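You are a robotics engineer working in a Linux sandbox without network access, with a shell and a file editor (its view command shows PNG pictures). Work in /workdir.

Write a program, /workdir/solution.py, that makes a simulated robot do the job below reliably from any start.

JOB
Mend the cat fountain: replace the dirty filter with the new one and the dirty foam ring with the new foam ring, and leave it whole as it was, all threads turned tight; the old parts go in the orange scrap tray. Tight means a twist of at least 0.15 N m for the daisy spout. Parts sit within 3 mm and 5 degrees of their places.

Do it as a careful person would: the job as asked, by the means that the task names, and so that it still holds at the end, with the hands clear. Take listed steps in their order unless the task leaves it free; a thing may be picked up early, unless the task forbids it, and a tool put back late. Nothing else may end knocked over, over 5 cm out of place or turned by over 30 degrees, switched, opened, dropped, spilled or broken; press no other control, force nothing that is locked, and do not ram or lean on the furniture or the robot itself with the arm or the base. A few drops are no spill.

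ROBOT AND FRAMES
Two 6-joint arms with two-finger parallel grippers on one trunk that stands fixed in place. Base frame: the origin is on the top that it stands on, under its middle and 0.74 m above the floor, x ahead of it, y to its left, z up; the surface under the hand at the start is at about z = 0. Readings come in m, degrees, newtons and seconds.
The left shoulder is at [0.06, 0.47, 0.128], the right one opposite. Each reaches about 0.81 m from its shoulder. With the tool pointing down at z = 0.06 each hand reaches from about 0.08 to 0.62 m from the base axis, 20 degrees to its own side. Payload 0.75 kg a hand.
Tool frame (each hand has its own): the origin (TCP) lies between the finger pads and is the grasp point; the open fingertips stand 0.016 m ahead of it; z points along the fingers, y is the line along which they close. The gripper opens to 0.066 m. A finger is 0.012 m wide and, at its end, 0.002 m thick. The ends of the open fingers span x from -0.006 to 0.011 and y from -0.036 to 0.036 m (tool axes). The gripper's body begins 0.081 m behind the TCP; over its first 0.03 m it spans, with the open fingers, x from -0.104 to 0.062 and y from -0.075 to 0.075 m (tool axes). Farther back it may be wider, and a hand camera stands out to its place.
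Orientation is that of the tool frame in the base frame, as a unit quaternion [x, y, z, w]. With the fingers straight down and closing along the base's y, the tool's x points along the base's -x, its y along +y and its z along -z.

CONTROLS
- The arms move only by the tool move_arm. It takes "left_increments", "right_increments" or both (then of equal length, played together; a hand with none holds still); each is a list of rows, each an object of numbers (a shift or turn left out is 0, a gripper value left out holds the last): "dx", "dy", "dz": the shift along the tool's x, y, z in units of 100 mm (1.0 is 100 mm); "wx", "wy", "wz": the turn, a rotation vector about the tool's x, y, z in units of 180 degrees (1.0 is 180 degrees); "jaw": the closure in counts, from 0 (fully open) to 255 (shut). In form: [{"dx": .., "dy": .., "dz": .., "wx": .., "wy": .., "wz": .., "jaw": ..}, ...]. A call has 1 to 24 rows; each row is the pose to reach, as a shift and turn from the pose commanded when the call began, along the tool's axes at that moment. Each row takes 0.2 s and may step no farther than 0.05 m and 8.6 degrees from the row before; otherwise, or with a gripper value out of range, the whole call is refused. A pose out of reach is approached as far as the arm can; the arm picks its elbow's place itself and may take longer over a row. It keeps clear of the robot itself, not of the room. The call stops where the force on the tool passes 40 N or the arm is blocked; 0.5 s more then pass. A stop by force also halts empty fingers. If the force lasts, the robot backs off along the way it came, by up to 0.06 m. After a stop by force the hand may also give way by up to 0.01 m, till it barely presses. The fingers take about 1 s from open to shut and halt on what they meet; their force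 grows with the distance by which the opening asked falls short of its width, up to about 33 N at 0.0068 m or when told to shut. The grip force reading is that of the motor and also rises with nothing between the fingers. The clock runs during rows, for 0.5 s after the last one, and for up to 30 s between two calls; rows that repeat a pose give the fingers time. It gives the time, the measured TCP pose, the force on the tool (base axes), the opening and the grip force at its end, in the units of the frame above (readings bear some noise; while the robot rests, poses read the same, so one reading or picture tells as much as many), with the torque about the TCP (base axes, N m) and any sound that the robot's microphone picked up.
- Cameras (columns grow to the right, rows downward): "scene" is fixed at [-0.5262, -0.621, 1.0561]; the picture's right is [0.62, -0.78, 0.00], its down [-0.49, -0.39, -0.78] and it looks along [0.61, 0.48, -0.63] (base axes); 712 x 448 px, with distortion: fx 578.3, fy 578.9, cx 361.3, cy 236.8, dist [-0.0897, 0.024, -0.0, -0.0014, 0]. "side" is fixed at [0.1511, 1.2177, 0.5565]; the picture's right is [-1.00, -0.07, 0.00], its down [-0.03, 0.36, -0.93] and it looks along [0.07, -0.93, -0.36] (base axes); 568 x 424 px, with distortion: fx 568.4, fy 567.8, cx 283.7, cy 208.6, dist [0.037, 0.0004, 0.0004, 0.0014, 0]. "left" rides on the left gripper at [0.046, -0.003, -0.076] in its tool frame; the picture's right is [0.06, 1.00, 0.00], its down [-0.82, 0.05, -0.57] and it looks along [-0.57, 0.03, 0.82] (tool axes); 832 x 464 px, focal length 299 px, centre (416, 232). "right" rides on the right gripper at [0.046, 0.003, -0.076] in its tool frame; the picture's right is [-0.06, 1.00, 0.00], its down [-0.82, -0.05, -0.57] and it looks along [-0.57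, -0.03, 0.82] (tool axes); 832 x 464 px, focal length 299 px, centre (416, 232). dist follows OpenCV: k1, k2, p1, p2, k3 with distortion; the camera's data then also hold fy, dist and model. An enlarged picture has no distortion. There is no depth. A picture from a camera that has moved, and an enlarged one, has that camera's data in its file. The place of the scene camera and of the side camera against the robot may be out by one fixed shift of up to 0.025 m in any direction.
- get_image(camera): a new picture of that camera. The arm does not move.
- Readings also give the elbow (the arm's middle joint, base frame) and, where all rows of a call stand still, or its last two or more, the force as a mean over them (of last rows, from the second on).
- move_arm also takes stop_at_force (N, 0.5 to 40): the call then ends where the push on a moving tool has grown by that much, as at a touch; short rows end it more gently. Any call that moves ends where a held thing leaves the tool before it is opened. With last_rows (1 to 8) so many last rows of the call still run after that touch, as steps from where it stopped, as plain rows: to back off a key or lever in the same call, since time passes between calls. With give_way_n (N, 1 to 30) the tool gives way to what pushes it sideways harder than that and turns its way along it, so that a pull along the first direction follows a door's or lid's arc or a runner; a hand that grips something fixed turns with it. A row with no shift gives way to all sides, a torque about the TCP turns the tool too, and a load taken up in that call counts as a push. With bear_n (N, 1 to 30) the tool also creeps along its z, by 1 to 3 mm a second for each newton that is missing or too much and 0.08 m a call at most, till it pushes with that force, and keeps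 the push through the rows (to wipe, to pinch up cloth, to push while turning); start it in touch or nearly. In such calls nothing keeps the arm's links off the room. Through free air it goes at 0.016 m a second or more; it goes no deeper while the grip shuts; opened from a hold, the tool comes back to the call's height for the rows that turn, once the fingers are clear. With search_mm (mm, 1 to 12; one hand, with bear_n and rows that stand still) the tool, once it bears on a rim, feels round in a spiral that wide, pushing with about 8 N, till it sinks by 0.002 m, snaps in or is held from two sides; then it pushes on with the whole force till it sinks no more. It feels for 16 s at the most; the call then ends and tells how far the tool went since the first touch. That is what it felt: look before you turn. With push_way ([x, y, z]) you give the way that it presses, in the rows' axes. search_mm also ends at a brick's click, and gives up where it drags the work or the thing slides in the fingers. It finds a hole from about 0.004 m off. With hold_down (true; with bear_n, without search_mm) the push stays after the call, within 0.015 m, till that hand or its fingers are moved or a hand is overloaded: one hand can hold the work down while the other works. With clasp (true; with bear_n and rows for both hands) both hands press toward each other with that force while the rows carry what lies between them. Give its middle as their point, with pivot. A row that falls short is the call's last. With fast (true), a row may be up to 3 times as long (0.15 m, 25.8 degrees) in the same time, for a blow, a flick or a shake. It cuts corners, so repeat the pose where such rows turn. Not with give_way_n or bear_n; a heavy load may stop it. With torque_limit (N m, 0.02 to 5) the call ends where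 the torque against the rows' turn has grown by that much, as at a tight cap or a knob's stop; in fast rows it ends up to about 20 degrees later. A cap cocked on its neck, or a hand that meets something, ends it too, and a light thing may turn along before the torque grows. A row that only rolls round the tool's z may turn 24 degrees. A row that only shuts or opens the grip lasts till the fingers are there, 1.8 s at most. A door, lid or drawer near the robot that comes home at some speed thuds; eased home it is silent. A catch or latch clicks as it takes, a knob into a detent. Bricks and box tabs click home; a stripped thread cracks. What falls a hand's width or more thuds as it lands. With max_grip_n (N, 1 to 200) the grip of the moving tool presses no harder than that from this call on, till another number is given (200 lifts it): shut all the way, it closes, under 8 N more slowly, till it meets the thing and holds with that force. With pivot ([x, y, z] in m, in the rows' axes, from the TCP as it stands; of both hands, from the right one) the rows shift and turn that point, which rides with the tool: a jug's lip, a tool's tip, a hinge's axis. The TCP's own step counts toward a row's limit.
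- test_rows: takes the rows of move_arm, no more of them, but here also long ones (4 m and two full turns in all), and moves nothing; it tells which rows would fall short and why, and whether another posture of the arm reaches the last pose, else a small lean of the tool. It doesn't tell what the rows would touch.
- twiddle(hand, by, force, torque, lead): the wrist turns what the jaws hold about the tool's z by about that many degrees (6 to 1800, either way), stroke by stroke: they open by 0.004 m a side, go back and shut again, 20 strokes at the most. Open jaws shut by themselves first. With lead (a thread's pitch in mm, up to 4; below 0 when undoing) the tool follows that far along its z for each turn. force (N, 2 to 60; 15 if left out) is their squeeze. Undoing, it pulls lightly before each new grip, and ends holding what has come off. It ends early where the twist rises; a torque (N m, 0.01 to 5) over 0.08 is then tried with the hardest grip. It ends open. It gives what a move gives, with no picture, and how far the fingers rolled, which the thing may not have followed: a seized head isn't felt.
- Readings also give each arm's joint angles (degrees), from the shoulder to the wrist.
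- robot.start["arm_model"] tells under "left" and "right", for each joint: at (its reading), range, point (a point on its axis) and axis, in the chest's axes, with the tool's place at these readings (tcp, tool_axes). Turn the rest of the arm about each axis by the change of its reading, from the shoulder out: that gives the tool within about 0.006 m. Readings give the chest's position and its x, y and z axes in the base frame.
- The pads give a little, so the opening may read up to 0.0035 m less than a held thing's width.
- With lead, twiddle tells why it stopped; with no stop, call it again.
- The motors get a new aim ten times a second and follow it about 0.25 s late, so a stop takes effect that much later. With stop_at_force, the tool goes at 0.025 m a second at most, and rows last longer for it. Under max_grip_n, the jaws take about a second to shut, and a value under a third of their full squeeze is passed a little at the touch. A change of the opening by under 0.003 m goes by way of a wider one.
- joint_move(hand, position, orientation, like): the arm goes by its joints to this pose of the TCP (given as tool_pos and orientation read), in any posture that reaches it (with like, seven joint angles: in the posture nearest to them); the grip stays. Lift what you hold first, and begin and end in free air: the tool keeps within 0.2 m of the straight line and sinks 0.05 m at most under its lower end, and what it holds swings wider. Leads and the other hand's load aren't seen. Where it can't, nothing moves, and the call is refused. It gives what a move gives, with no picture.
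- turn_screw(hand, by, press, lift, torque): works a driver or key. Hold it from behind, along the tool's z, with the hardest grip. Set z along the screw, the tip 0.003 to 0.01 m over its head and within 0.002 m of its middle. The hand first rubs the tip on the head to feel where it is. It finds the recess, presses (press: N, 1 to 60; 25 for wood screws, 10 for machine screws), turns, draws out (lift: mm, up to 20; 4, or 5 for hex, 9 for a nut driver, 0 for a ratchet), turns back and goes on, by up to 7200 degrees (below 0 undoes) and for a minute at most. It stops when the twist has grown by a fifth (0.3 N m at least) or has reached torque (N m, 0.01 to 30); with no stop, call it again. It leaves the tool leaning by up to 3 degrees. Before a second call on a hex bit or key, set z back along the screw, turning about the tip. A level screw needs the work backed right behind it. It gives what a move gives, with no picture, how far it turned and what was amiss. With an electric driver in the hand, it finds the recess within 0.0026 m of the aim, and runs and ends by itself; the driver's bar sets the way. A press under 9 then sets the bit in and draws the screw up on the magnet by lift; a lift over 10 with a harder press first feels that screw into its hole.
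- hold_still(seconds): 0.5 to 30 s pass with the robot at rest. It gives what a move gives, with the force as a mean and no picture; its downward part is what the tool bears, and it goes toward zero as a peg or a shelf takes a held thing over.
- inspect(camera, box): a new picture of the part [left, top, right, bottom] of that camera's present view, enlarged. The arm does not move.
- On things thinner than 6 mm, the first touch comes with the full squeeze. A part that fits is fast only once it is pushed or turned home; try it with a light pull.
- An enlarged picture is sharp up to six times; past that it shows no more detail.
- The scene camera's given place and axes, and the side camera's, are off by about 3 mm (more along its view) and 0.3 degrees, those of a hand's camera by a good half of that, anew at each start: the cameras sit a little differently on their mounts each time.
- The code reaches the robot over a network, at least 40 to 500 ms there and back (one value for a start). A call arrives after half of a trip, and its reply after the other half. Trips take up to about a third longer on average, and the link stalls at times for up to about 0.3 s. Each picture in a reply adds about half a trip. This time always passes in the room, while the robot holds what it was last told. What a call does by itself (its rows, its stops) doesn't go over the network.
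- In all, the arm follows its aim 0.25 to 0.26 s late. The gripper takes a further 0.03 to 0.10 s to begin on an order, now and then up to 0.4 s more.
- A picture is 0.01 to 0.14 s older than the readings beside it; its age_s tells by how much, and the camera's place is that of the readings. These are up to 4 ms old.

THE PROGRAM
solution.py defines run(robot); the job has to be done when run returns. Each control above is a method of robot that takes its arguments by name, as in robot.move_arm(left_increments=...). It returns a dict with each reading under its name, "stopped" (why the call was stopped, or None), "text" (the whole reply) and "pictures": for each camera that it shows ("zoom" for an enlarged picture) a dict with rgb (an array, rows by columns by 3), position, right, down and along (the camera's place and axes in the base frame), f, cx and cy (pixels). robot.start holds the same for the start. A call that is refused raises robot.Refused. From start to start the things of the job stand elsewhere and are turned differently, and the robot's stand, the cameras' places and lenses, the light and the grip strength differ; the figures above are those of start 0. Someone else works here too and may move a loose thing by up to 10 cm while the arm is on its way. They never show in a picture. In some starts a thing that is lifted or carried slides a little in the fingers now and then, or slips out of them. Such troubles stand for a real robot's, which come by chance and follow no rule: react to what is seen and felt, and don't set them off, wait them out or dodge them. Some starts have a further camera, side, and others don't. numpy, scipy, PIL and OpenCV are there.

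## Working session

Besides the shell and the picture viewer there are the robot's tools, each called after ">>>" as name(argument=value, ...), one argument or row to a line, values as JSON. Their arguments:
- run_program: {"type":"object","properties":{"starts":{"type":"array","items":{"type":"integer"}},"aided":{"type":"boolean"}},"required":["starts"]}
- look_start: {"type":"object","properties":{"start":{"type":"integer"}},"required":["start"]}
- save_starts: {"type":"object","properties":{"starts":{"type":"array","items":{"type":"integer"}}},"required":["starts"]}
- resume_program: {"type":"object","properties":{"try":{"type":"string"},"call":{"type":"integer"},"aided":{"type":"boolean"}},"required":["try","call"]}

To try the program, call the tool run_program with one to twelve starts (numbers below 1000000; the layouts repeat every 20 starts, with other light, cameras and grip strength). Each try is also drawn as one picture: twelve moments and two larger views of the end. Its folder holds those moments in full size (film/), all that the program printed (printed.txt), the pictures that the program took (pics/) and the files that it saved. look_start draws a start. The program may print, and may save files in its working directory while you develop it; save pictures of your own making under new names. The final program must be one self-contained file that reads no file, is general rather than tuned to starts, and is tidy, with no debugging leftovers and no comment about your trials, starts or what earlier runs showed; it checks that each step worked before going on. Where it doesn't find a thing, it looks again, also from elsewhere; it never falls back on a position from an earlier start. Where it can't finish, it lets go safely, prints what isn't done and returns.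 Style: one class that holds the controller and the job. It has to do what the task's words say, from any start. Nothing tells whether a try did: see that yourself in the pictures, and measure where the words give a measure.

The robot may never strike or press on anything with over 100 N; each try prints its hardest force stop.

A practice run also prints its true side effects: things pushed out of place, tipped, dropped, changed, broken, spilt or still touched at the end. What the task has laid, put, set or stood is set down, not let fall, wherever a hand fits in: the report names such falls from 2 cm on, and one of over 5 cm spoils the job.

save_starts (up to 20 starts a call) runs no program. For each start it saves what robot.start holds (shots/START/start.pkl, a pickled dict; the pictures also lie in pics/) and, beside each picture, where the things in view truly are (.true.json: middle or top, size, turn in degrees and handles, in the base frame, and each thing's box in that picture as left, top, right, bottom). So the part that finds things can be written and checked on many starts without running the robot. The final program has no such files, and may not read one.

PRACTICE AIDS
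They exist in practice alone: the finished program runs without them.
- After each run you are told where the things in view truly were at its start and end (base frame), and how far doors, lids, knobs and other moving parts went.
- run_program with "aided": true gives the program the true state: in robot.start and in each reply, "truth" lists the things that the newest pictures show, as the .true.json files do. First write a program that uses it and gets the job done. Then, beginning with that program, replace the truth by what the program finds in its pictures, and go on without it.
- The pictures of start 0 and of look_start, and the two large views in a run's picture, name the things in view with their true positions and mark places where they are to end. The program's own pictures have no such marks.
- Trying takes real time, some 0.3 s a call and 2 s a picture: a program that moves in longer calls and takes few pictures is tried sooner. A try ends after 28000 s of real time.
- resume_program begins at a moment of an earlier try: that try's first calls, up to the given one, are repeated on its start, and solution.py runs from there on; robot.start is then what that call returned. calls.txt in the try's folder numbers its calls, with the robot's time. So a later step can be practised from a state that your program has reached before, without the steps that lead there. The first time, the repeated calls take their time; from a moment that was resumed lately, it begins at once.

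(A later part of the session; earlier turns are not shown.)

```bash
cd /workdir/dev; cat k_cal.py k_see.py
```

```text
    # ---------------------------------------------------------------- cameras

    @staticmethod
    def picture_axes(picture):
        return Rotation.from_matrix(np.array([picture["right"], picture["down"], picture["along"]])).as_matrix()

    def camera_pose(self, hand, q, offsets, mount_error):
        place, tool = self.chain(hand, q + offsets)[:2]
        seat, axes = self.arms[hand].mount
        return place + tool @ (seat + mount_error[:3]), axes @ self.turn(mount_error[3:]) @ tool.T

    def snapshot(self, hand):
        """A picture from the hand's camera, with the camera's true pose."""
        picture = self.call("get_image", camera=hand)["pictures"][hand]
        seat, axes = self.arms[hand].mount
        tool = self.picture_axes(picture).T @ axes
        q = self.solve(hand, picture["position"] - tool @ seat, tool, self.joints(hand))
        return self.place_view(SimpleNamespace(
            hand=hand, q=self.joints(hand) if q is None else q, rgb=picture["rgb"], f=picture["f"],
            centre=np.array([picture["cx"], picture["cy"]]) - 0.5, gap=self.gap(hand)))

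    def look(self, hand):
        return self.prepare(self.snapshot(hand))

    def place_view(self, view):
        arm = self.arms[view.hand]
        view.place, view.axes = self.camera_pose(view.hand, view.q, arm.offsets, arm.mount_error)
        view.tcp, view.tool = self.chain(view.hand, view.q + arm.offsets)[:2]
        return view

    @staticmethod
    def project(view, points):
        local = (points - view.place) @ view.axes.T
        return local[..., :2] / np.maximum(local[..., 2:], 1e-3) * view.f + view.centre

    @staticmethod
    def on_level(view, pixels, z):
        """Where the rays through these pixels meet the level z (far away for those that never do)."""
        pixels = np.asarray(pixels, float)
        rays = np.concatenate([(pixels - view.centre) / view.f, np.ones(pixels.shape[:-1] + (1,))], -1) @ view.axes
        return view.place + rays * (z - view.place[2]) / np.minimum(rays[..., 2:], -1e-3)

    # ---------------------------------------------------------------- calibration on the dish's ring of dashes

    @staticmethod
    def dark_spots(rgb):
        """Middles of the small dark spots that lie wholly on white."""
        grey = cv2.cvtColor(rgb, cv2.COLOR_RGB2GRAY).astype(np.float32)
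        ground = cv2.morphologyEx(grey, cv2.MORPH_CLOSE, np.ones((29, 29)))
        count, labels, stats, _ = cv2.connectedComponentsWithStats(((grey < 0.6 * ground) & (ground > 90)).astype(np.uint8))
        darkest = rgb.min(2)
        spots = []
        for i in range(1, count):
            x, y, w, h, area = stats[i]
            if not 5 < area < 1200 or min(x, y) < 4 or x + w + 4 > grey.shape[1] or y + h + 4 > grey.shape[0]:
                continue
            box = np.s_[y - 4:y + h + 4, x - 4:x + w + 4]
            near, mid, far = (cv2.dilate((labels[box] == i).astype(np.uint8), np.ones((n, n))) > 0 for n in (3, 4, 6))
            white = np.median(grey[box][far & ~near])
            if np.percentile(darkest[box][far & ~mid], 5) < 0.62 * white:
                continue
            weight = np.clip(white - grey[box], 0, None) * near
            rows, columns = np.mgrid[box]
            spots.append([(weight * columns).sum() / weight.sum(), (weight * rows).sum() / weight.sum()])
        return np.array(spots).reshape(-1, 2)

    def dash_points(self, foot, angles):
        return foot + np.c_[DASH_R * self.heading(angles).T, np.full(len(angles), DASH_Z)]

    def find_dashes(self, view, level):
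        """The dish in a view, by its dashes, if its foot is near this level; else None."""
        pixels = self.dark_spots(view.rgb)
        points = self.on_level(view, pixels, level + DASH_Z)[:, :2]
        near = np.linalg.norm(points - view.place[:2], axis=1) < 0.7
        pixels, points = pixels[near], points[near]
        if len(points) < 9:
            return None
        centres = (points[:, None] + DASH_R * self.heading(np.arange(48) * np.pi / 24).T).reshape(-1, 2)
        radii = np.linalg.norm(points - centres[:, None], axis=2)
        votes = np.maximum(0, 1 - np.abs(radii - DASH_R) / 0.012).sum(1) - 0.5 * (radii < DASH_R - 0.025).sum(1)
        for _ in range(4):
            best = votes.argmax()
            found = self.match_dashes(view, pixels[np.abs(radii[best] - DASH_R) < 0.02], np.r_[centres[best], level])
            if found:
                return found
            votes[np.linalg.norm(centres - centres[best], axis=1) < 0.01] = -np.inf
        return None

    def match_dashes(self, view, pixels, foot):
        """Number the dashes by freeing the camera's pose until they lie evenly on their ring."""
        if len(pixels) < 9:
            return None

        def shifted(x):
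            return SimpleNamespace(place=view.place + x[:3], axes=view.axes @ self.turn([x[3], x[4], 0]), f=view.f, centre=view.centre)

        def spokes(x):
            return (self.on_level(shifted(x), pixels, foot[2] + DASH_Z) - foot)[:, :2]

        x = least_squares(lambda y: np.r_[(np.linalg.norm(spokes(y), axis=1) - DASH_R) / 0.0005, y[2] / 0.01, y[3:] / (4 * DEG)],
                          np.zeros(5), loss="soft_l1", x_scale=0.01, max_nfev=30).x
        for _ in range(3):
            angles = self.angle_of(spokes(x).T)
            phase = np.angle(np.exp(2j * np.pi * angles / DASH_STEP).sum()) / (2 * np.pi) * DASH_STEP
            angles = np.round((angles - phase) / DASH_STEP) * DASH_STEP
            fit = least_squares(lambda y: (self.project(shifted(y), self.dash_points(foot, y[5] + angles)) - pixels).ravel(),
                                np.r_[x[:5], phase], loss="cauchy", f_scale=0.5, x_scale=0.01, max_nfev=30)
            x = fit.x
        good = np.abs(fit.fun).reshape(-1, 2).max(1) < 0.35 + 0.03 / (view.place[2] - foot[2])
        if good.sum() < 9 or abs(x[2]) > 0.05 or np.abs(x[3:5]).max() > 12 * DEG:
            return None
        axes = view.axes.T @ shifted(x).axes
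        middle = self.on_level(view, self.project(shifted(x), foot + UP * DASH_Z), foot[2] + DASH_Z)[:2]
        return SimpleNamespace(view=view, pixels=pixels[good], angles=x[5] + angles[good], middle=middle,
                               pose=(view.place + axes @ (foot - shifted(x).place), axes))

    def fit_arm(self, hand, sightings):
        """Set the joint offsets and the camera mount that explain all sightings.
        Gives the misfit and the dish's place and turn as this arm sees them."""
        arm, seat = self.arms[hand], self.parts[DISH].seat
        spread = np.r_[np.full(6, 2.5 * DEG), np.full(3, 0.002), np.full(3, 0.25 * DEG)]
        phase = sightings[0].angles[0]
        spokes = [seen.angles - seen.angles[0] + np.round((seen.angles[0] - phase) / DASH_STEP) * DASH_STEP for seen in sightings]

        def misfit(x):
            out = [x[:12] / spread]
            for seen, angles in zip(sightings, spokes):
                place, axes = self.camera_pose(hand, seen.view.q, x[:6], x[6:12])
                view = SimpleNamespace(place=place, axes=axes, f=seen.view.f, centre=seen.view.centre)
                error = self.project(view, self.dash_points(np.r_[x[12:14], seat], x[14] + angles)) - seen.pixels
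                out += [(error - error.mean(0)).ravel() / 0.15, error.mean(0) / 0.25]
            return np.concatenate(out)

        fit = least_squares(misfit, np.r_[arm.offsets, arm.mount_error, sightings[-1].middle, phase], x_scale=0.01, method="lm")
        arm.offsets, arm.mount_error = fit.x[:6], fit.x[6:12]
        return np.sqrt(np.mean(fit.fun ** 2)), fit.x[12:]

    def viewpoint(self, hand, target, side, back, z, pitch=0.0, roll=0.0):
        """A tool pose, back from target and turned by side from the arm's own line; None if it is not safe to take."""
        yaw = self.bearing(hand, target) + side
        place, tool = np.r_[target[:2] - back * self.heading(yaw), z], self.downward(yaw, pitch, roll)
        if np.linalg.norm(place[:2]) < 0.19 or np.linalg.norm(place[:2] - self.arms[hand].shoulder) < 0.15 or place[0] < 0.02:
            return None
        return None if self.joints_for(hand, place, tool, spare=5 * DEG) is None else (place, tool)

    def calibrate(self, hand, centre, views):
        """Look at the dish from many sides and fit the arm's errors to what is seen.
        Gives the dish's place and turn, or None."""
        sightings, misfit, dish = [], np.inf, None
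        for side, back, z, pitch, roll in CALIBRATION_VIEWS:
            poses = (self.viewpoint(hand, centre, side * share * DEG, back + more, z - 0.02 * (share < 1 and z > 0.2),
                                    (pitch * share - 120 * max(more - 0.06, 0)) * DEG, roll * DEG)
                     for more in np.arange(0, 0.28, 0.03) for share in (1, 0.7, 0.45) if share > 0.9 - 6 * more)
            pose = next(filter(None, poses), None)
            if pose is None:
                continue
            self.move(hand, *pose, swing=True)
            self.call("hold_still", seconds=0.5)
            views.append(self.snapshot(hand))
            seen = self.find_dashes(views[-1], self.parts[DISH].seat)
            if seen:
                sightings.append(seen)
                misfit, dish = self.fit_arm(hand, sightings)
                centre = dish[:2]
        if len(sightings) < 4 or misfit > 2.5:
            self.arms[hand].offsets, self.arms[hand].mount_error = np.zeros(6), np.zeros(6)
            return None
        self.balance_on_dish(hand, sightings)
        return dish

    def balance_on_dish(self, hand, sightings):
        """Take the camera's colour cast from the white dish."""
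        colours = []
        for seen in sightings:
            dashes = seen.pixels
            colours.append(self.sample(seen.view.rgb.astype(np.float32), dashes + 0.18 * (dashes.mean(0) - dashes)))
        colours = np.vstack(colours)
        white = np.median(colours[colours.sum(1) <= np.median(colours.sum(1))], 0)
        self.arms[hand].balance = (white[1] / white).astype(np.float32)

    def reconcile(self, dishes):
        """Neither arm can see its own first joint's error. Turn both until they agree on the dish; gives its place."""
        def seen(hand, turn):
            shoulder = self.arms[hand].shoulder
            return np.r_[shoulder + self.turn(UP * turn)[:2, :2] @ (dishes[hand][:2] - shoulder), dishes[hand][2] + turn]

        def misfit(turns):
            apart = seen("left", turns[0]) - seen("right", turns[1])
            apart[2] = (apart[2] + DASH_STEP / 2) % DASH_STEP - DASH_STEP / 2
            return np.r_[apart / [0.001, 0.001, 0.2 * DEG], turns / (1.5 * DEG)]

        fit = least_squares(misfit, np.zeros(2))
        turns = fit.x if fit.cost < 25 else np.zeros(2)
        for hand, turn in zip(HANDS, turns):
            self.arms[hand].offsets[0] += turn * self.arms[hand].axes[0, 2]
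        return seen(self.main, turns[HANDS.index(self.main)])[:2]

    # ---------------------------------------------------------------- finding round parts by their edges

    def new_part(self, profile, marks, face, zone=(0, 99, -1), **facts):
        corners = np.array(profile, float)
        solid = cv2.fillPoly(np.zeros((400, 480), np.uint8), [np.round((corners + [0, 50]) * 2).astype(np.int32)], 1)
        depth, away = (cv2.distanceTransform(mask, cv2.DIST_L2, 5) for mask in (solid, 1 - solid))
        sides = np.roll(corners, -1, 0) - corners
        normals = sides[:, ::-1] * [1, -1]
        edges = [(corner, normals[i - 1], normals[i]) for i, corner in enumerate(corners)
                 if zone[0] < corner[0] < zone[1] and corner[1] > zone[2] and tuple(corner) not in marks
                 and sides[i - 1] @ normals[i] > 0]
        edges += [(np.array(mark), UP[1:], -UP[1:]) for mark in marks]
        points, faces = [], []
        for (radius, height), *beside in edges:
            count = int(np.clip(2.5 * radius, 20, 120))
            outward = self.heading(np.arange(count) * 2 * np.pi / count).T
            points.append(np.c_[radius * outward, np.full(count, height)] / 1000)
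            faces.append([np.c_[r * outward, np.full(count, z)] for r, z in beside])
        patch = [np.r_[r * self.heading(a), face[2]] / 1000 for r in np.linspace(face[0], face[1], 3) for a in np.arange(19) / 3]
        return SimpleNamespace(field=(away - depth) / 2000, points=np.vstack(points), faces=np.hstack(faces),
                               patch=np.array(patch), face=np.array(face) / 1000, radius=corners[:, 0].max() / 1000,
                               height=corners[:, 1].max() / 1000, **facts)

    def distance(self, name, pose, points):
        """How far points are from a part's surface; below zero inside it."""
        local = (points - pose[0]) @ pose[1]
        field = self.parts[name].field
        row, column = (local[..., 2] + 0.05) * 2000 + 0.5, np.hypot(local[..., 0], local[..., 1]) * 2000 + 0.5
        return field[np.clip(row, 0, field.shape[0] - 1).astype(int), np.minimum(column, field.shape[1] - 1).astype(int)]

    def finger_points(self, gap, side):
        return np.array([(x, side * (gap / 2 + y), z) for z, *xs, thick in FINGER for x in xs for y in (0, thick)])

    def prepare(self, view):
        """Give the view a white-balanced image and a mask of what the fingers leave in sight."""
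        view.image = view.rgb.astype(np.float32) * self.arms[view.hand].balance
        view.soft = cv2.GaussianBlur(np.sqrt(view.image + 10), (0, 0), 0.7)
        slope = cv2.Sobel(view.soft, -1, 1, 0, scale=0.25) + 1j * cv2.Sobel(view.soft, -1, 0, 1, scale=0.25)
        grain = (slope ** 2).sum(2)
        grain /= np.abs(grain) + 0.25
        hidden = np.zeros(view.rgb.shape[:2], np.uint8)
        for side in (-1, 1):
            pixels = self.project(view, view.tcp + self.finger_points(view.gap, side) @ view.tool.T)
            cv2.fillConvexPoly(hidden, cv2.convexHull(np.clip(pixels, -4000, 4000).astype(np.int32)), 1)
        hidden[[0, -1]] = hidden[:, [0, -1]] = 1
        view.clear = (1 - cv2.dilate(hidden, np.ones((9, 9)))).astype(np.float32)
        view.grain = cv2.GaussianBlur(np.dstack([grain.real, grain.imag]) * view.clear[..., None], (0, 0), 1.0)
        return view

    @staticmethod
    def sample(image, pixels):
        flat = np.asarray(pixels, np.float32).reshape(len(pixels), -1, 2)
        values = cv2.remap(image, flat[..., 0], flat[..., 1], cv2.INTER_LINEAR)
        return values.reshape(pixels.shape[:-1] + image.shape[2:])

    def in_sight(self, view, points, solids):
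        """Which points are hidden neither by the fingers nor by these (name, pose) solids."""
        seen = self.sample(view.clear, self.project(view, points)) > 0.5
        rays = view.place - points
        along = points[:, None] + (rays / np.linalg.norm(rays, axis=1)[:, None])[:, None] * np.arange(0.002, 0.11, 0.0025)[:, None]
        for name, pose in solids:
            seen &= self.distance(name, pose, along).min(1) > -0.0006
        return seen

    def contour(self, view, name, pose, others):
        """The points of a part that show as edges in a view, in the part's own axes."""
        part, (place, axes) = self.parts[name], pose
        facing = (part.faces * ((view.place - place) @ axes - part.points)).sum(2) > 0
        points = part.points[facing[0] != facing[1]]
        return points[self.in_sight(view, place + points @ axes.T, [(name, pose), *others])] if len(points) else points

    def drawn(self, view, pose, points):
        """The pixels of contour points, and the contour's normals there."""
        pixels, ahead = (self.project(view, pose[0] + (points + k * np.cross(UP, points)) @ pose[1].T) for k in (0, 0.01))
        return pixels, (ahead - pixels)[:, ::-1] * [1, -1] / np.linalg.norm(ahead - pixels, axis=1)[:, None]

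    def snap(self, view, name, pose, reach, others):
        """Shift a pose sideways, by up to reach, to where most edges run along its contour. Gives their share and the pose."""
        points = self.contour(view, name, pose, others)
        if len(points) < 20:
            return 0.0, pose
        pixels, normals = self.drawn(view, pose, points)
        middle = pose[0] + pose[1][:, 2] * self.parts[name].face[2]
        span = int(min(reach * view.f / np.linalg.norm(middle - view.place), 60)) + 1
        grain = cv2.copyMakeBorder(view.grain, *[span] * 4, cv2.BORDER_CONSTANT)
        votes = sum(grain[row:row + 2 * span + 1, column:column + 2 * span + 1] @ np.float32([x * x - y * y, 2 * x * y])
                    for (column, row), (x, y) in zip(np.round(pixels).astype(int), normals)) / len(points)
        shift = np.array(np.unravel_index(votes.argmax(), votes.shape))[::-1] - span
        return votes.max(), (pose[0] + self.on_level(view, self.project(view, middle) + shift, middle[2]) - middle, pose[1])

    def edge_offsets(self, view, pixels, normals, window):
        """For each pixel, how far along its normal the likeliest edge lies, and how strong that is."""
        steps = np.arange(-np.ceil(2.5 * window) - 1, np.ceil(2.5 * window) + 1.5, 0.5)
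        across = normals[:, ::-1] * [1, -1]
        strips = np.stack([self.sample(view.soft, pixels[:, None] + k * across[:, None] + steps[:, None] * normals[:, None])
                           for k in (-1.5, 0, 1.5)])
        line = strips.mean(0)
        strength = np.linalg.norm(line[:, 2:] - line[:, :-2], axis=2)
        askew = np.linalg.norm(strips[2] - strips[0], axis=2)[:, 1:-1] / 3
        before, here, after = strength[:, :-2], strength[:, 1:-1], strength[:, 2:]
        offsets = steps[2:-2] + 0.25 * (after - before) / np.maximum(2 * here - before - after, 1e-6)
        quality = np.where((here >= before) & (here > after), np.maximum(here - 1.5 * askew[:, 1:-1], 0), 0)
        best = (np.sqrt(quality) * np.exp(-0.5 * (steps[2:-2] / window) ** 2)).argmax(1)
        rows = np.arange(len(pixels))
        return np.clip(offsets[rows, best], steps[0], steps[-1]), quality[rows, best]

    def fit_part(self, views, name, pose, spread, others=(), windows=(4, 3, 2, 1.5, 1.2)):
        """Lay a part's contour on the edges in the views. spread: how far its middle may be from the given pose along
        the base's axes, and how far its axis may lean. Gives the pose, the share of the contour found and its length."""
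        part, middle = self.parts[name], UP * self.parts[name].face[2]
        spread = np.r_[spread[:3], spread[3], spread[3]]
        x, support, count = np.zeros(5), 0.0, 0

        def posed(x):
            axes = pose[1] @ self.turn([x[3], x[4], 0])
            return pose[0] + x[:3] + (pose[1] - axes) @ middle, axes

        def pixels_at(x, view, points):
            place, axes = posed(x)
            return self.project(view, place + points @ axes.T)

        for window in windows:
            rows, offsets, strengths = [], [], []
            for view in views:
                points = self.contour(view, name, posed(x), others)
                if not len(points):
                    continue
                pixels, normals = self.drawn(view, posed(x), points)
                offset, strength = self.edge_offsets(view, pixels, normals, window)
                rows.append(np.stack([((pixels_at(x + d, view, points) - pixels) * normals).sum(1) / 1e-5
                                      for d in np.eye(5) * 1e-5], 1))
                offsets.append(offset)
                strengths.append(strength)
            if sum(map(len, rows)) < 12:
                return SimpleNamespace(pose=pose, support=0.0, count=0)
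            rows, offsets, strengths = np.vstack(rows), np.concatenate(offsets), np.concatenate(strengths)
            step = np.zeros(5)
            for _ in range(5):
                weights = strengths / (strengths + 0.4) / (1 + ((offsets - rows @ step) / (0.5 * window)) ** 2) / 2
                step = np.linalg.solve(rows.T @ (rows * weights[:, None]) + np.diag(spread ** -2.0),
                                       rows.T @ (weights * offsets) - x / spread ** 2)
            x = x + step
            support = np.mean(np.exp(-0.5 * (offsets - rows @ step) ** 2) * np.minimum(strengths / 0.3, 1))
            count = len(rows)
        return SimpleNamespace(pose=posed(x), support=support, count=count)

    @staticmethod
    def chroma(colours):
        """Red and blue against green, as logarithms: the same in light and shade."""
        logs = np.log(colours + 12)
        return logs[..., [0, 2]] - logs[..., 1:2]

    def colour_of(self, view, name, pose, others=()):
        points = pose[0] + self.parts[name].patch @ pose[1].T
        points = points[self.in_sight(view, points, [(name, pose), *others])]
        return np.median(self.sample(view.image, self.project(view, points)), 0) if len(points) > 5 else None

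    def likeness(self, name, colours):
        """From 0 to 1, how much colours look like a part's."""
        own = np.array(self.parts[name].colour)
        miss = self.chroma(colours) - own
        size = np.linalg.norm(own)
        along = miss @ own / max(size, 1e-6)
        return np.exp(-0.5 * (((miss ** 2).sum(-1) - along ** 2) / (0.06 + 0.13 * size) ** 2 + (along / (0.06 + 0.3 * size)) ** 2))

    def solids(self, *leave_out):
        return [(name, pose) for name, pose in self.poses.items() if name not in leave_out]

    def best_fit(self, views, name, guesses, reach):
        """The best proof of a part in the views near any of the (pose, spread) guesses, or None."""
        others = self.solids(name)
        snapped = [(*self.snap(views[-1], name, pose, reach, others), spread) for pose, spread in guesses]
        fits = []
        for _, pose, spread in sorted(snapped, key=lambda s: -s[0])[:4]:
            fit = self.fit_part(views, name, pose, spread, others)
            colour = self.colour_of(views[-1], name, fit.pose, others)
            fit.likeness = 0.0 if colour is None else self.likeness(name, colour)
            if fit.support > 0.5 and fit.count >= 25 and fit.likeness > 0.15:
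                fits.append(fit)
        return max(fits, key=lambda fit: fit.support, default=None)

    def flatten(self, view, image, centre, reach, z, cell):
        """An image laid on the level z round centre, and the points of its cells."""
        steps = np.arange(-reach, reach + cell / 2, cell)
        points = np.stack(np.broadcast_arrays(centre[0] + steps[:, None], centre[1] + steps, z), -1)
        return self.sample(image, self.project(view, points)), points

    def colour_spots(self, view, name, centre, reach, count=4):
        """Pixels of the patches round centre that have a part's colour and about its size."""
        part, cell = self.parts[name], 0.002
        colours, points = self.flatten(view, view.image, centre, reach + 0.05, part.face[2], cell)
        clear = self.sample(view.clear, self.project(view, points))
        alike = (self.likeness(name, colours) * clear * np.minimum(colours.max(2) / 50, 1)).astype(np.float32)
        size = part.face[1] / cell
        votes = cv2.GaussianBlur(alike, (0, 0), 0.5 * size) - 1.2 * cv2.GaussianBlur(alike, (0, 0), 1.5 * size)
        peaks = (votes == cv2.dilate(votes, np.ones((11, 11)))) & (votes > 0.04)
        peaks &= np.linalg.norm(points[..., :2] - centre[:2], axis=2) < reach
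        return self.project(view, points[peaks][np.argsort(-votes[peaks])[:count]])

    def ways_to_lie(self, view, name, pixel, flat):
        """The (pose, spread) guesses for a part whose face shows at this pixel."""
        face, guesses = UP * self.parts[name].face[2], []
        for foot in (0.0, 0.004, 0.011, 0.02, 0.03, 0.04, 0.05, 0.062):
            middle = self.on_level(view, pixel, foot + face[2])
            outward = (middle - self.poses[BOWL][0]) * [1, 1, 0]
            if foot < 0.005 and np.linalg.norm(outward) > 0.08:
                guesses.append(((middle - face, np.eye(3)), [0.005, 0.005, 0.001, DEG]))
            if not flat and (0.03 if foot > 0.01 else 0.07) < np.linalg.norm(outward) < 0.115:
                for lean in (-15 * DEG, 0, 15 * DEG):
                    axes = self.turn(np.cross(UP, outward) * lean / np.linalg.norm(outward))
                    guesses.append(((middle - axes @ face, axes), [0.005, 0.005, 0.006, 8 * DEG]))
        return guesses

    def spot_part(self, views, name, centre, reach, flat=False):
        """Find a loose part in the views, within reach of centre."""
        fits = [self.best_fit(views, name, self.ways_to_lie(views[-1], name, pixel, flat), 0.016)
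                for pixel in self.colour_spots(views[-1], name, centre, reach)]
        return max(filter(None, fits), key=lambda fit: fit.support * fit.likeness ** 0.2, default=None)
```

```bash
cd /workdir/dev; cat k_map.py; cat dbg.py mkx.sh lg.sh x12.py off.py
```

```text
    # ---------------------------------------------------------------- the table and what stands on it

    def look_round(self, hand, radius=0.22, sides=(-20, 15, 48, 78), z=0.3):
        """Pictures from above everything, from the hand's own side to the middle of the table."""
        shoulder = self.arms[hand].shoulder
        for side in sides:
            yaw = -np.sign(shoulder[1]) * side * DEG
            place = np.r_[shoulder + (radius + 0.001 * abs(side)) * self.heading(yaw), z]
            self.move(hand, place, self.downward(yaw, -0.25 * abs(side) * DEG), step=0.04, swing=True)
            yield self.snapshot(hand)

    def find_fountain(self, views):
        """The fountain's rough place. The pictures taken are added to views."""
        for radius, sides in ((0.22, (78, 48, 15, -20)), (0.3, (-5, 30, 62, 90)), (0.16, (100, 70, 40, 10))):
            fresh = []
            for hand in HANDS:
                self.use(hand)
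                fresh += self.look_round(hand, radius, sides)
            views += fresh
            sightings = list(filter(None, (self.find_dashes(view, self.parts[DISH].seat) for view in fresh)))
            if sightings:
                return max(sightings, key=lambda seen: len(seen.pixels)).middle
        raise Trouble("the fountain is nowhere to be seen")

    def survey(self):
        """Find the fountain, calibrate both arms on it, then map the table."""
        for hand in HANDS[::-1]:
            self.park(hand)
        for _ in range(3):
            views, dishes = [], {}
            centre = self.find_fountain(views)
            self.main, helper = sorted(HANDS, key=lambda hand: np.linalg.norm(centre - self.arms[hand].shoulder))
            for hand in (helper, self.main):
                self.use(hand)
                dishes[hand] = self.calibrate(hand, centre, views)
            if all(dish is not None for dish in dishes.values()):
                break
        else:
            raise Trouble("the arms cannot be calibrated")
        self.put_bowl(self.reconcile(dishes))
        views = [self.prepare(self.place_view(view)) for view in views]
        self.map_room(views)
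        self.see_tray(views)
        for name in (NEW_FILTER, NEW_FOAM):
            self.spot_in_any(views, name)

    def map_points(self):
        return MAP_CORNER + np.moveaxis(np.indices(MAP_SHAPE), 0, -1) * MAP_CELL

    def bare_table(self, view, wood):
        """Mask of the pixels that show bare wood."""
        tint, size = self.chroma(view.image), np.linalg.norm(wood)
        along, across = tint @ wood / size ** 2, np.abs(tint @ (wood[::-1] * [1, -1])) / size
        bare = (along > 0.4) & (along < 2.4) & (across < 0.05 + 0.15 * along * size) & (view.image[..., 0] > 45)
        return cv2.morphologyEx(bare.astype(np.float32), cv2.MORPH_OPEN, np.ones((3, 3))) * view.clear

    def map_room(self, views):
        """Space is free where bare wood was seen through it, and above such space. Keeps the distance to the rest."""
        points, votes = self.map_points(), np.zeros(MAP_SHAPE)
        for hand in HANDS:
            own = [view for view in views if view.hand == hand]
            wood = np.median(np.vstack([self.chroma(view.image[:150:8, ::8]).reshape(-1, 2) for view in own
                                        if view.place[2] > 0.33]), 0)
            for view in own:
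                rays = points - view.place
                steep = -rays[..., 2] > 0.35 * np.linalg.norm(rays, axis=-1)
                votes += self.sample(self.bare_table(view, wood), self.project(view, points)) * steep
        free = np.maximum.accumulate(votes > [0.9] + np.zeros(MAP_SHAPE) + 0.9 * (points[..., 2] > 0), axis=2)
        free |= np.linalg.norm((points - self.poses[BOWL][0])[..., :2], axis=-1) < 0.115
        free[..., -2:] |= (np.linalg.norm(points[..., :2], axis=-1) > 0.06)[..., -2:]
        self.room = distance_transform_edt(free, sampling=MAP_CELL)

    def room_at(self, points):
        """How far points are from the things that are known only from the map."""
        cells = np.moveaxis((np.asarray(points) - MAP_CORNER) / MAP_CELL, -1, 0)
        return map_coordinates(self.room, cells.reshape(3, -1), order=1, mode="nearest").reshape(cells.shape[1:]) - 0.005

    def see_tray(self, views):
        """Find the orange tray in the views; keeps its place and turn. Gives whether it was found."""
        cell, orange = 0.004, 0
        middle, reach = (np.array([0.25, 0.0]), 0.6) if self.tray is None else (self.tray[0], 0.3)
        for view in views:
            colours, points = self.flatten(view, view.image, middle, reach, TRAY_RIM * 0.7, cell)
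            weight = self.sample(view.clear, self.project(view, points))
            weight *= ((view.place[2] / np.linalg.norm(points - view.place, axis=2)) ** 4) * (self.in_front(view, points))
            red = self.chroma(colours)[..., 0] > 0.5
            orange = orange + np.dstack([weight * red, weight])
        proof = ((2 * orange[..., 0] - orange[..., 1]) / (orange[..., 1] + 0.01)).astype(np.float32)
        steps = np.stack(np.meshgrid(*[np.arange(-32, 33) * cell] * 2, indexing="ij"), -1)
        best = (0.45, None)
        for yaw in np.arange(0, 180, 4) * DEG:
            outside = (np.abs(steps @ self.turn(UP * yaw)[:2, :2]) - TRAY_HALF).max(2)
            shape = np.where(outside < 0.02, np.clip(-outside / cell, -1, 1), 0) * (outside > -0.025)
            votes = cv2.filter2D(proof, -1, (shape / np.abs(shape).sum()).astype(np.float32))
            if votes.max() > best[0]:
                place = points[np.unravel_index(votes.argmax(), votes.shape)]
                best = (votes.max(), (np.r_[place[:2], TRAY_FLOOR], self.turn(UP * yaw)))
        self.tray = best[1] or self.tray
        return best[1] is not None

    def in_front(self, view, points):
        """Which of these points of the table are not hidden by the fountain or by what the hand holds."""
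        seen = np.ones(points.shape[:-1], bool)
        for name, (place, _) in self.solids():
            part = self.parts[name]
            for z in (place[2], place[2] + part.height * 0.7):
                crossing = view.place + (points - view.place) * np.clip((z - view.place[2]) / (points[..., 2:] - view.place[2]), 0, 1)
                seen &= np.linalg.norm((crossing - place)[..., :2], axis=-1) > part.radius + 0.003
        return seen

    def spot_in_any(self, views, name):
        """Note where a loose part lies, if the views agree on a place. Gives whether they do."""
        fits = list(filter(None, (self.spot_part([view], name, view.place, 0.35, flat=True) for view in views[::2])))
        places = np.array([fit.pose[0] for fit in fits]).reshape(-1, 3)
        near = np.linalg.norm(places[:, None] - places, axis=2) < 0.012
        weights = np.array([fit.support ** 3 * fit.count for fit in fits])
        if fits and near[(near @ weights).argmax()].sum() >= 2:
            self.poses[name] = fits[(near[(near @ weights).argmax()] * weights).argmax()].pose
        return name in self.poses

    # ---------------------------------------------------------------- planning

    def hand_points(self, opening):
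        """Points all over the fingers and the body of the hand, in tool axes."""
        points = []
        for z in np.arange(TIP, -0.076, -0.004):
            low, high, thick = (np.interp(-z, -FINGER[:, 0], FINGER[:, k]) for k in (1, 2, 3))
            points += [(x, side * (opening / 2 + y), z) for side in (-1, 1) for x in np.linspace(low, high, 4)
                       for y in (0, thick / 2, thick)]
        for low, high in HAND_BOXES:
            points += list(np.stack(np.meshgrid(*np.linspace(low, high, 6).T), -1).reshape(-1, 3))
        return np.array(points)

    def tray_distance(self, points):
        """How far points are from the tray's walls."""
        local = (points - self.tray[0]) @ self.tray[1]
        across = np.abs((np.abs(local[..., :2]) - TRAY_HALF + 0.004).max(-1)) - 0.004
        return np.hypot(np.maximum(across, 0), np.maximum(points[..., 2] - TRAY_RIM, 0)) + np.minimum(across, 0)

    def crowding(self, name, points, place, tool):
        """The cost of bringing the hand down to this pose round a part: it grows as other things come near."""
        points = place + points @ tool.T
        points = np.vstack([points, points[::3] + UP * 0.015, points[::3] + UP * 0.03])
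        gaps = [self.distance(other, pose, points).min() for other, pose in self.solids(name, *self.stack * (name in self.stack))]
        gaps += [points[points[:, 2] > 0.01, 2].min()]
        if self.tray is not None:
            gaps.append(self.tray_distance(points).min())
        unknown = self.room_at(points[points[:, 2] > 0.06]).min()
        return (np.maximum(0, 1 - np.array(gaps) / 0.012) ** 2).sum() * 8 + max(0, 1 - unknown / 0.04) ** 2 * 3

    def easiest(self, hand, name, opening, choices):
        """Of the (place, tool, cost) choices, the reachable one that leaves the hand most room."""
        points, best = self.hand_points(opening), (np.inf, None)
        costs = [cost + self.crowding(name, points, place, tool) for place, tool, cost in choices]
        for i in np.argsort(costs):
            place, tool, _ = choices[i]
            if costs[i] >= best[0]:
                break
            q = self.joints_for(hand, place, tool, spare=6 * DEG)
            if q is not None and self.joints_for(hand, self.overhead(hand, place), tool, q) is not None:
                best = min(best, (costs[i] + 0.3 * (q[5] / np.pi) ** 2, i))
        if best[1] is None:
            raise Trouble(f"the {hand} hand cannot reach for the {name}")
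        return choices[best[1]][:2]

    def overhead(self, hand, place):
        """The point over this place at which the hand, and what it holds, pass above the fountain."""
        arm = self.arms[hand]
        top = max(pose[0][2] + self.parts[name].height for name, pose in self.solids(arm.holds))
        return np.r_[place[:2], max(top + 0.016 + (TIP if arm.holds is None else arm.in_hand[0][2]), 0.135)]

    def lean_for(self, hand, place):
        """The least outward lean of the tool with which the hand reaches this place; None if none does."""
        for lean in (0, -10, -20):
            tool = self.downward(self.bearing(hand, place), lean * DEG)
            if self.joints_for(hand, np.r_[place[:2], 0.14], tool, spare=12 * DEG) is not None:
                return lean * DEG
        return None

    def choose_spot(self, name, hands):
        """A clear spot on the table for a part, that these hands reach."""
        radius = self.parts[name].radius
        points = self.map_points()[..., 0, :].reshape(-1, 3)
        points = points[(np.abs(points[:, 0] - 0.25) < 0.175) & (np.abs(points[:, 1]) < 0.555)]
        taken = [(pose[0], self.parts[other].radius + 0.01 * (other == BOWL)) for other, pose in self.solids(name)]
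        taken += [(spot, self.parts[other].radius) for other, spot in self.spots.items() if other != name]
        gaps = np.min([self.room_at(points)] + [np.linalg.norm((points - place)[:, :2], axis=1) - size for place, size in taken], 0)
        if self.tray is not None:
            gaps = np.minimum(gaps, (np.abs((points - self.tray[0]) @ self.tray[1])[:, :2] - TRAY_HALF).max(1))
        reaches = np.array([np.linalg.norm(points[:, :2] - self.arms[hand].shoulder, axis=1) for hand in hands])
        merit = np.minimum(gaps - radius, 0.04) + 2 * np.minimum(gaps - radius - 0.012, 0)
        merit += 0.5 * np.minimum(self.room_at(points + UP * 0.12) - 0.12, 0) - 0.03 * np.linalg.norm(points - self.poses[BOWL][0], axis=1)
        merit -= (0.25 * np.maximum(reaches - 0.52, 0) + 0.5 * np.maximum(0.24 - reaches, 0)).sum(0)
        leaning = len(hands) > 1
        for i in np.argsort(-merit):
            if gaps[i] > radius and reaches[:, i].max() < (0.66 if leaning else 0.53):
                if all(self.lean_for(hand, points[i]) is not None for hand in hands):
                    return points[i]
        raise Trouble(f"the table has no room for the {name}")

    def route(self, hand, place, tool):
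        """Motor angles for a level move, straight or in an arc, whichever keeps farther from things."""
        points, routes = self.hand_points(self.gap(hand))[::7], []
        for swing in (False, True):
            try:
                path = self.line(hand, place, tool, 0.03, swing)
            except Trouble:
                continue
            poses = [self.chain(hand, q + self.arms[hand].offsets)[:2] for q in path]
            room = np.array([min(self.room_at(at + points @ axes.T).min(), np.linalg.norm(at[:2] - self.arms[hand].shoulder) - 0.15)
                             for at, axes in poses])
            routes.append((np.mean(np.maximum(0, 0.06 - room) ** 2), swing, path))
        if not routes:
            raise Trouble(f"the {hand} hand has no way there")
        return min(routes)[2]

    def rise(self, hand):
        """Go straight up to where the hand passes above the fountain."""
        place, tool = self.pose(hand)
        clear = self.overhead(hand, place)
        while clear[2] > place[2] + 0.004 and self.joints_for(hand, clear, tool, self.joints(hand), spare=0) is None:
            clear[2] -= 0.004
        if clear[2] > place[2] + 0.004:
            self.move(hand, clear, tool, step=0.02)

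    def travel(self, hand, place, tool, within=None):
        """Go over everything to the point above a place; within asks for that precision there."""
        self.use(hand)
        self.rise(hand)
        place = self.overhead(hand, place)
        path = self.route(hand, place, tool)
        if within:
            self.settle(hand, place, tool, within, path)
        else:
            self.drive(hand, path)

    def park(self, hand):
        """Draw the hand up and back to its own side."""
        arm = self.arms[hand]
        if BOWL in self.poses:
            self.rise(hand)
        place, bearing = self.pose(hand)[0], self.bearing(hand, self.pose(hand)[0])
        if np.linalg.norm(place[:2] - arm.shoulder) > 0.36 and self.room is None:
            self.move(hand, np.r_[arm.shoulder + 0.3 * self.heading(bearing), max(place[2], 0.25)], self.downward(bearing), step=0.04)
        self.move(hand, np.r_[arm.shoulder + [0.22, 0], 0.28], self.downward(0), step=0.04, swing=True)
        arm.parked = True

    def use(self, hand):
        """Get the other hand out of this one's way."""
        for other, arm in self.arms.items():
            if other != hand and not arm.parked:
                self.park(other)
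        self.arms[hand].parked = False

    def put_bowl(self, centre):
        """Note the bowl's place, and with it that of all that sits on its riser."""
        self.poses[BOWL] = (np.r_[centre[:2], 0], np.eye(3))
        for name in self.stack:
            axes = self.aligned(self.poses[name][1], UP) if name in self.poses else np.eye(3)
            self.poses[name] = (np.r_[centre[:2], self.parts[name].seat], axes)

import pickle, sys, glob, os, copy
import numpy as np, cv2
np.set_printoptions(precision=4,suppress=True,linewidth=200)
LOG=None
def log(*a):
    global LOG
    if LOG is None: LOG=open('dbg.txt','a',buffering=1)
    print(*a,file=LOG)
def make(Base):
    class Dbg(Base):
        def __init__(s,robot,resume=None):
            s.truths={}; s.views=[]
            if resume:
                d=pickle.load(open(resume,'rb')); s.__dict__.update(d); s.robot=robot; s.views=[]
                if 'left_tool_pos' in robot.start: s.state=robot.start
            else:
                s.ncall=0; Base.__init__(s,robot)
            s.take(robot.start)
        def take(s,r):
            for t in r.get('truth') or []: s.truths[t['name']+('' if 'centre' in t else ' top')]=t
        def call(s,control,**kw):
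            r=Base.call(s,control,**kw); s.ncall+=1; s.take(r)
            h=kw.get('hand') or ('left' if 'left_increments' in kw else 'right' if 'right_increments' in kw else None)
            ex={k:v for k,v in r.items() if k not in('text','pictures','truth','time_s','taken') and not k.startswith(('left_','right_','chest','left joints','right joints')) and v is not None}
            short={k:(len(v) if k.endswith('increments') else v) for k,v in kw.items()}
            if h:
                p,R=s.pose(h); tilt=np.degrees(R[:2,2])
                log(f'#{s.ncall} t={r["time_s"]:.0f}',control,short,'p',np.round(p*1e3,1),'tilt',tilt.round(1),'yaw %.0f'%np.degrees(s.yaw(h)),'F',r[h+'_ft_force'],'Mz',r[h+'_moment'][2],'gap %.1f'%(r[h+'_finger_gap']*1e3),r[h+'_gripper_force'],ex or '')
            elif control!='get_image': log(f'#{s.ncall}',control,short,ex or '')
            return r
        def snapshot(s,hand):
            v=Base.snapshot(s,hand); v.n=s.ncall; v.truth=copy.deepcopy(s.truths); s.keep(v); log(f'#{s.ncall} look',hand); return v
        def fit_arm(s,h,S):
            r=Base.fit_arm(s,h,S); log('   fit',h,len(S),len(S[-1].pixels),'%.2f'%r[0],r[1]); return r
        def keep(s,v):
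            os.makedirs('v',exist_ok=True); d=dict(v.__dict__); d.pop('rgb'); pickle.dump(d,open(f'v/{v.n:03d}.pkl','wb')); cv2.imwrite(f'v/{v.n:03d}.png',v.rgb[:,:,::-1])
        def checkpoint(s,tag=''):
            d={k:v for k,v in s.__dict__.items() if k not in('robot','views')}
            pickle.dump(d,open(f'ck{s.ncall}.pkl','wb')); log('CHECKPOINT',s.ncall,tag)
        def tell(s,*names):
            for n in names:
                t=s.truths.get(n); log('   truth',n,t and {k:t[k] for k in('centre','size','yaw','tilt','foot_top_z') if k in t})
        def zoom(s,cam,point,r,tag):
            from lib0 import project
            p=s.call('get_image',camera=cam)['pictures'][cam]; u=project(p,np.array(point,float))[0]; k=p['f']*r/np.linalg.norm(point-p['position'])
            H,W=p['rgb'].shape[:2]; box=[int(max(0,u[0]-k*W/H)),int(max(0,u[1]-k)),int(min(W,u[0]+k*W/H)),int(min(H,u[1]+k))]
            z=s.call('inspect',camera=cam,box=box)['pictures']['zoom']; cv2.imwrite(f'z_{tag}.png',z['rgb'][:,:,::-1]); return z
    return Dbg
#!/bin/bash
# build an experiment: core parts + debugging wrapper + script
cd /workdir/dev
cat k_head.py k_kin.py k_cal.py $(ls k_see.py k_map.py k_job.py 2>/dev/null) > core.py
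{ cat core.py; echo; echo "import sys; sys.path.insert(0,'/workdir/dev'); import dbg; from dbg import log; Dbg=dbg.make(FountainJob)"; cat $1; } > ../solution.py
#!/bin/bash
# compact view of a debug log
cat /workdir/runs/$1*/dbg.txt | grep -v hold_still | sed -e "s/move_arm {'\(.\)[a-z]*_increments': /mv \1/" -e "s/'centre': //" -e "s/'foot_top_z': //" | cut -c1-${2:-160}
def run(robot):
    import time; s=Dbg(robot); t=time.process_time()
    s.survey(); s.checkpoint()
    for h,a in s.arms.items(): log('@',h,a.offsets/DEG,a.mount_error[:3]*1e3,a.balance)
    T=s.truths
    log('@ bowl',s.poses[BOWL][0],T['cat fountain']['centre'],'tray',s.tray and (s.tray[0],round(s.angle_of(s.tray[1][:,0])/DEG)),[(t['centre'],t['yaw']) for n,t in T.items() if 'tray' in n and 'centre' in t])
    for n in(NEW_FILTER,NEW_FOAM): log('@',n,s.poses.get(n,[None])[0],T.get(n,{}).get('centre'))
    log('@ cpu',time.process_time()-t,'time',s.state['time_s'])
    h=s.main; c=s.poses[BOWL][0]
    for r in(0.3,0.46):
        b=-np.sign(s.arms[h].shoulder[1])*0.6; p=np.r_[s.arms[h].shoulder+r*s.heading(b),0.25]; R=s.downward(b)
        s.move(h,p+UP*0.03,R,swing=True); log('@ move err',((s.pose(h)[0]-p-UP*0.03)*1e3).round(1)); s.settle(h,p,R); log('@ settle',((s.pose(h)[0]-p)*1e3).round(1))
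        for dz in(-0.015,-0.03,-0.06,-0.045,0):
            ok=s.glide(h,p+UP*dz,R); log('@  glide',dz,ok,((s.pose(h)[0]-p-UP*dz)*1e3).round(1),(s.arms[h].play/DEG).round(2),(s.arms[h].bias/DEG).round(2))
# offline harness
import pickle,glob,sys,time,os
from vl import *
src=''.join(open('/workdir/dev/'+f).read() for f in('k_head.py','k_kin.py','k_cal.py','k_see.py','k_map.py','k_job.py') if os.path.exists('/workdir/dev/'+f)); exec(compile(src,'core','exec'))
def job(start=3):
    return FountainJob(SimpleNamespace(start=pickle.load(open(f'/workdir/shots/{start%20}/start.pkl','rb'))))
def overlay(s,v,name,pose,others=(),size=400,r=None,text=''):
    part=s.parts[name]; P=pose[0]+pose[1]@[0,0,part.face[2]]; r=r or part.radius*1.35
    u=proj(v,P); k=v.f*r/np.linalg.norm(P-v.place); sc=size/(2*k); M=np.array([[sc,0,size/2-sc*u[0]],[0,sc,size/2-sc*u[1]]]); im=cv2.warpAffine(v.rgb[:,:,::-1],M,(size,size),flags=cv2.INTER_CUBIC)
    pts=s.contour(v,name,pose,others)
    for p in (proj(v,pose[0]+pts@pose[1].T)@M[:,:2].T+M[:,2]) if len(pts) else []: cv2.circle(im,(int(round(p[0]*16)),int(round(p[1]*16))),18,(0,0,255),-1,cv2.LINE_AA,4)
    cv2.putText(im,text,(3,size-5),0,0.5,(0,255,255),1); return im
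```

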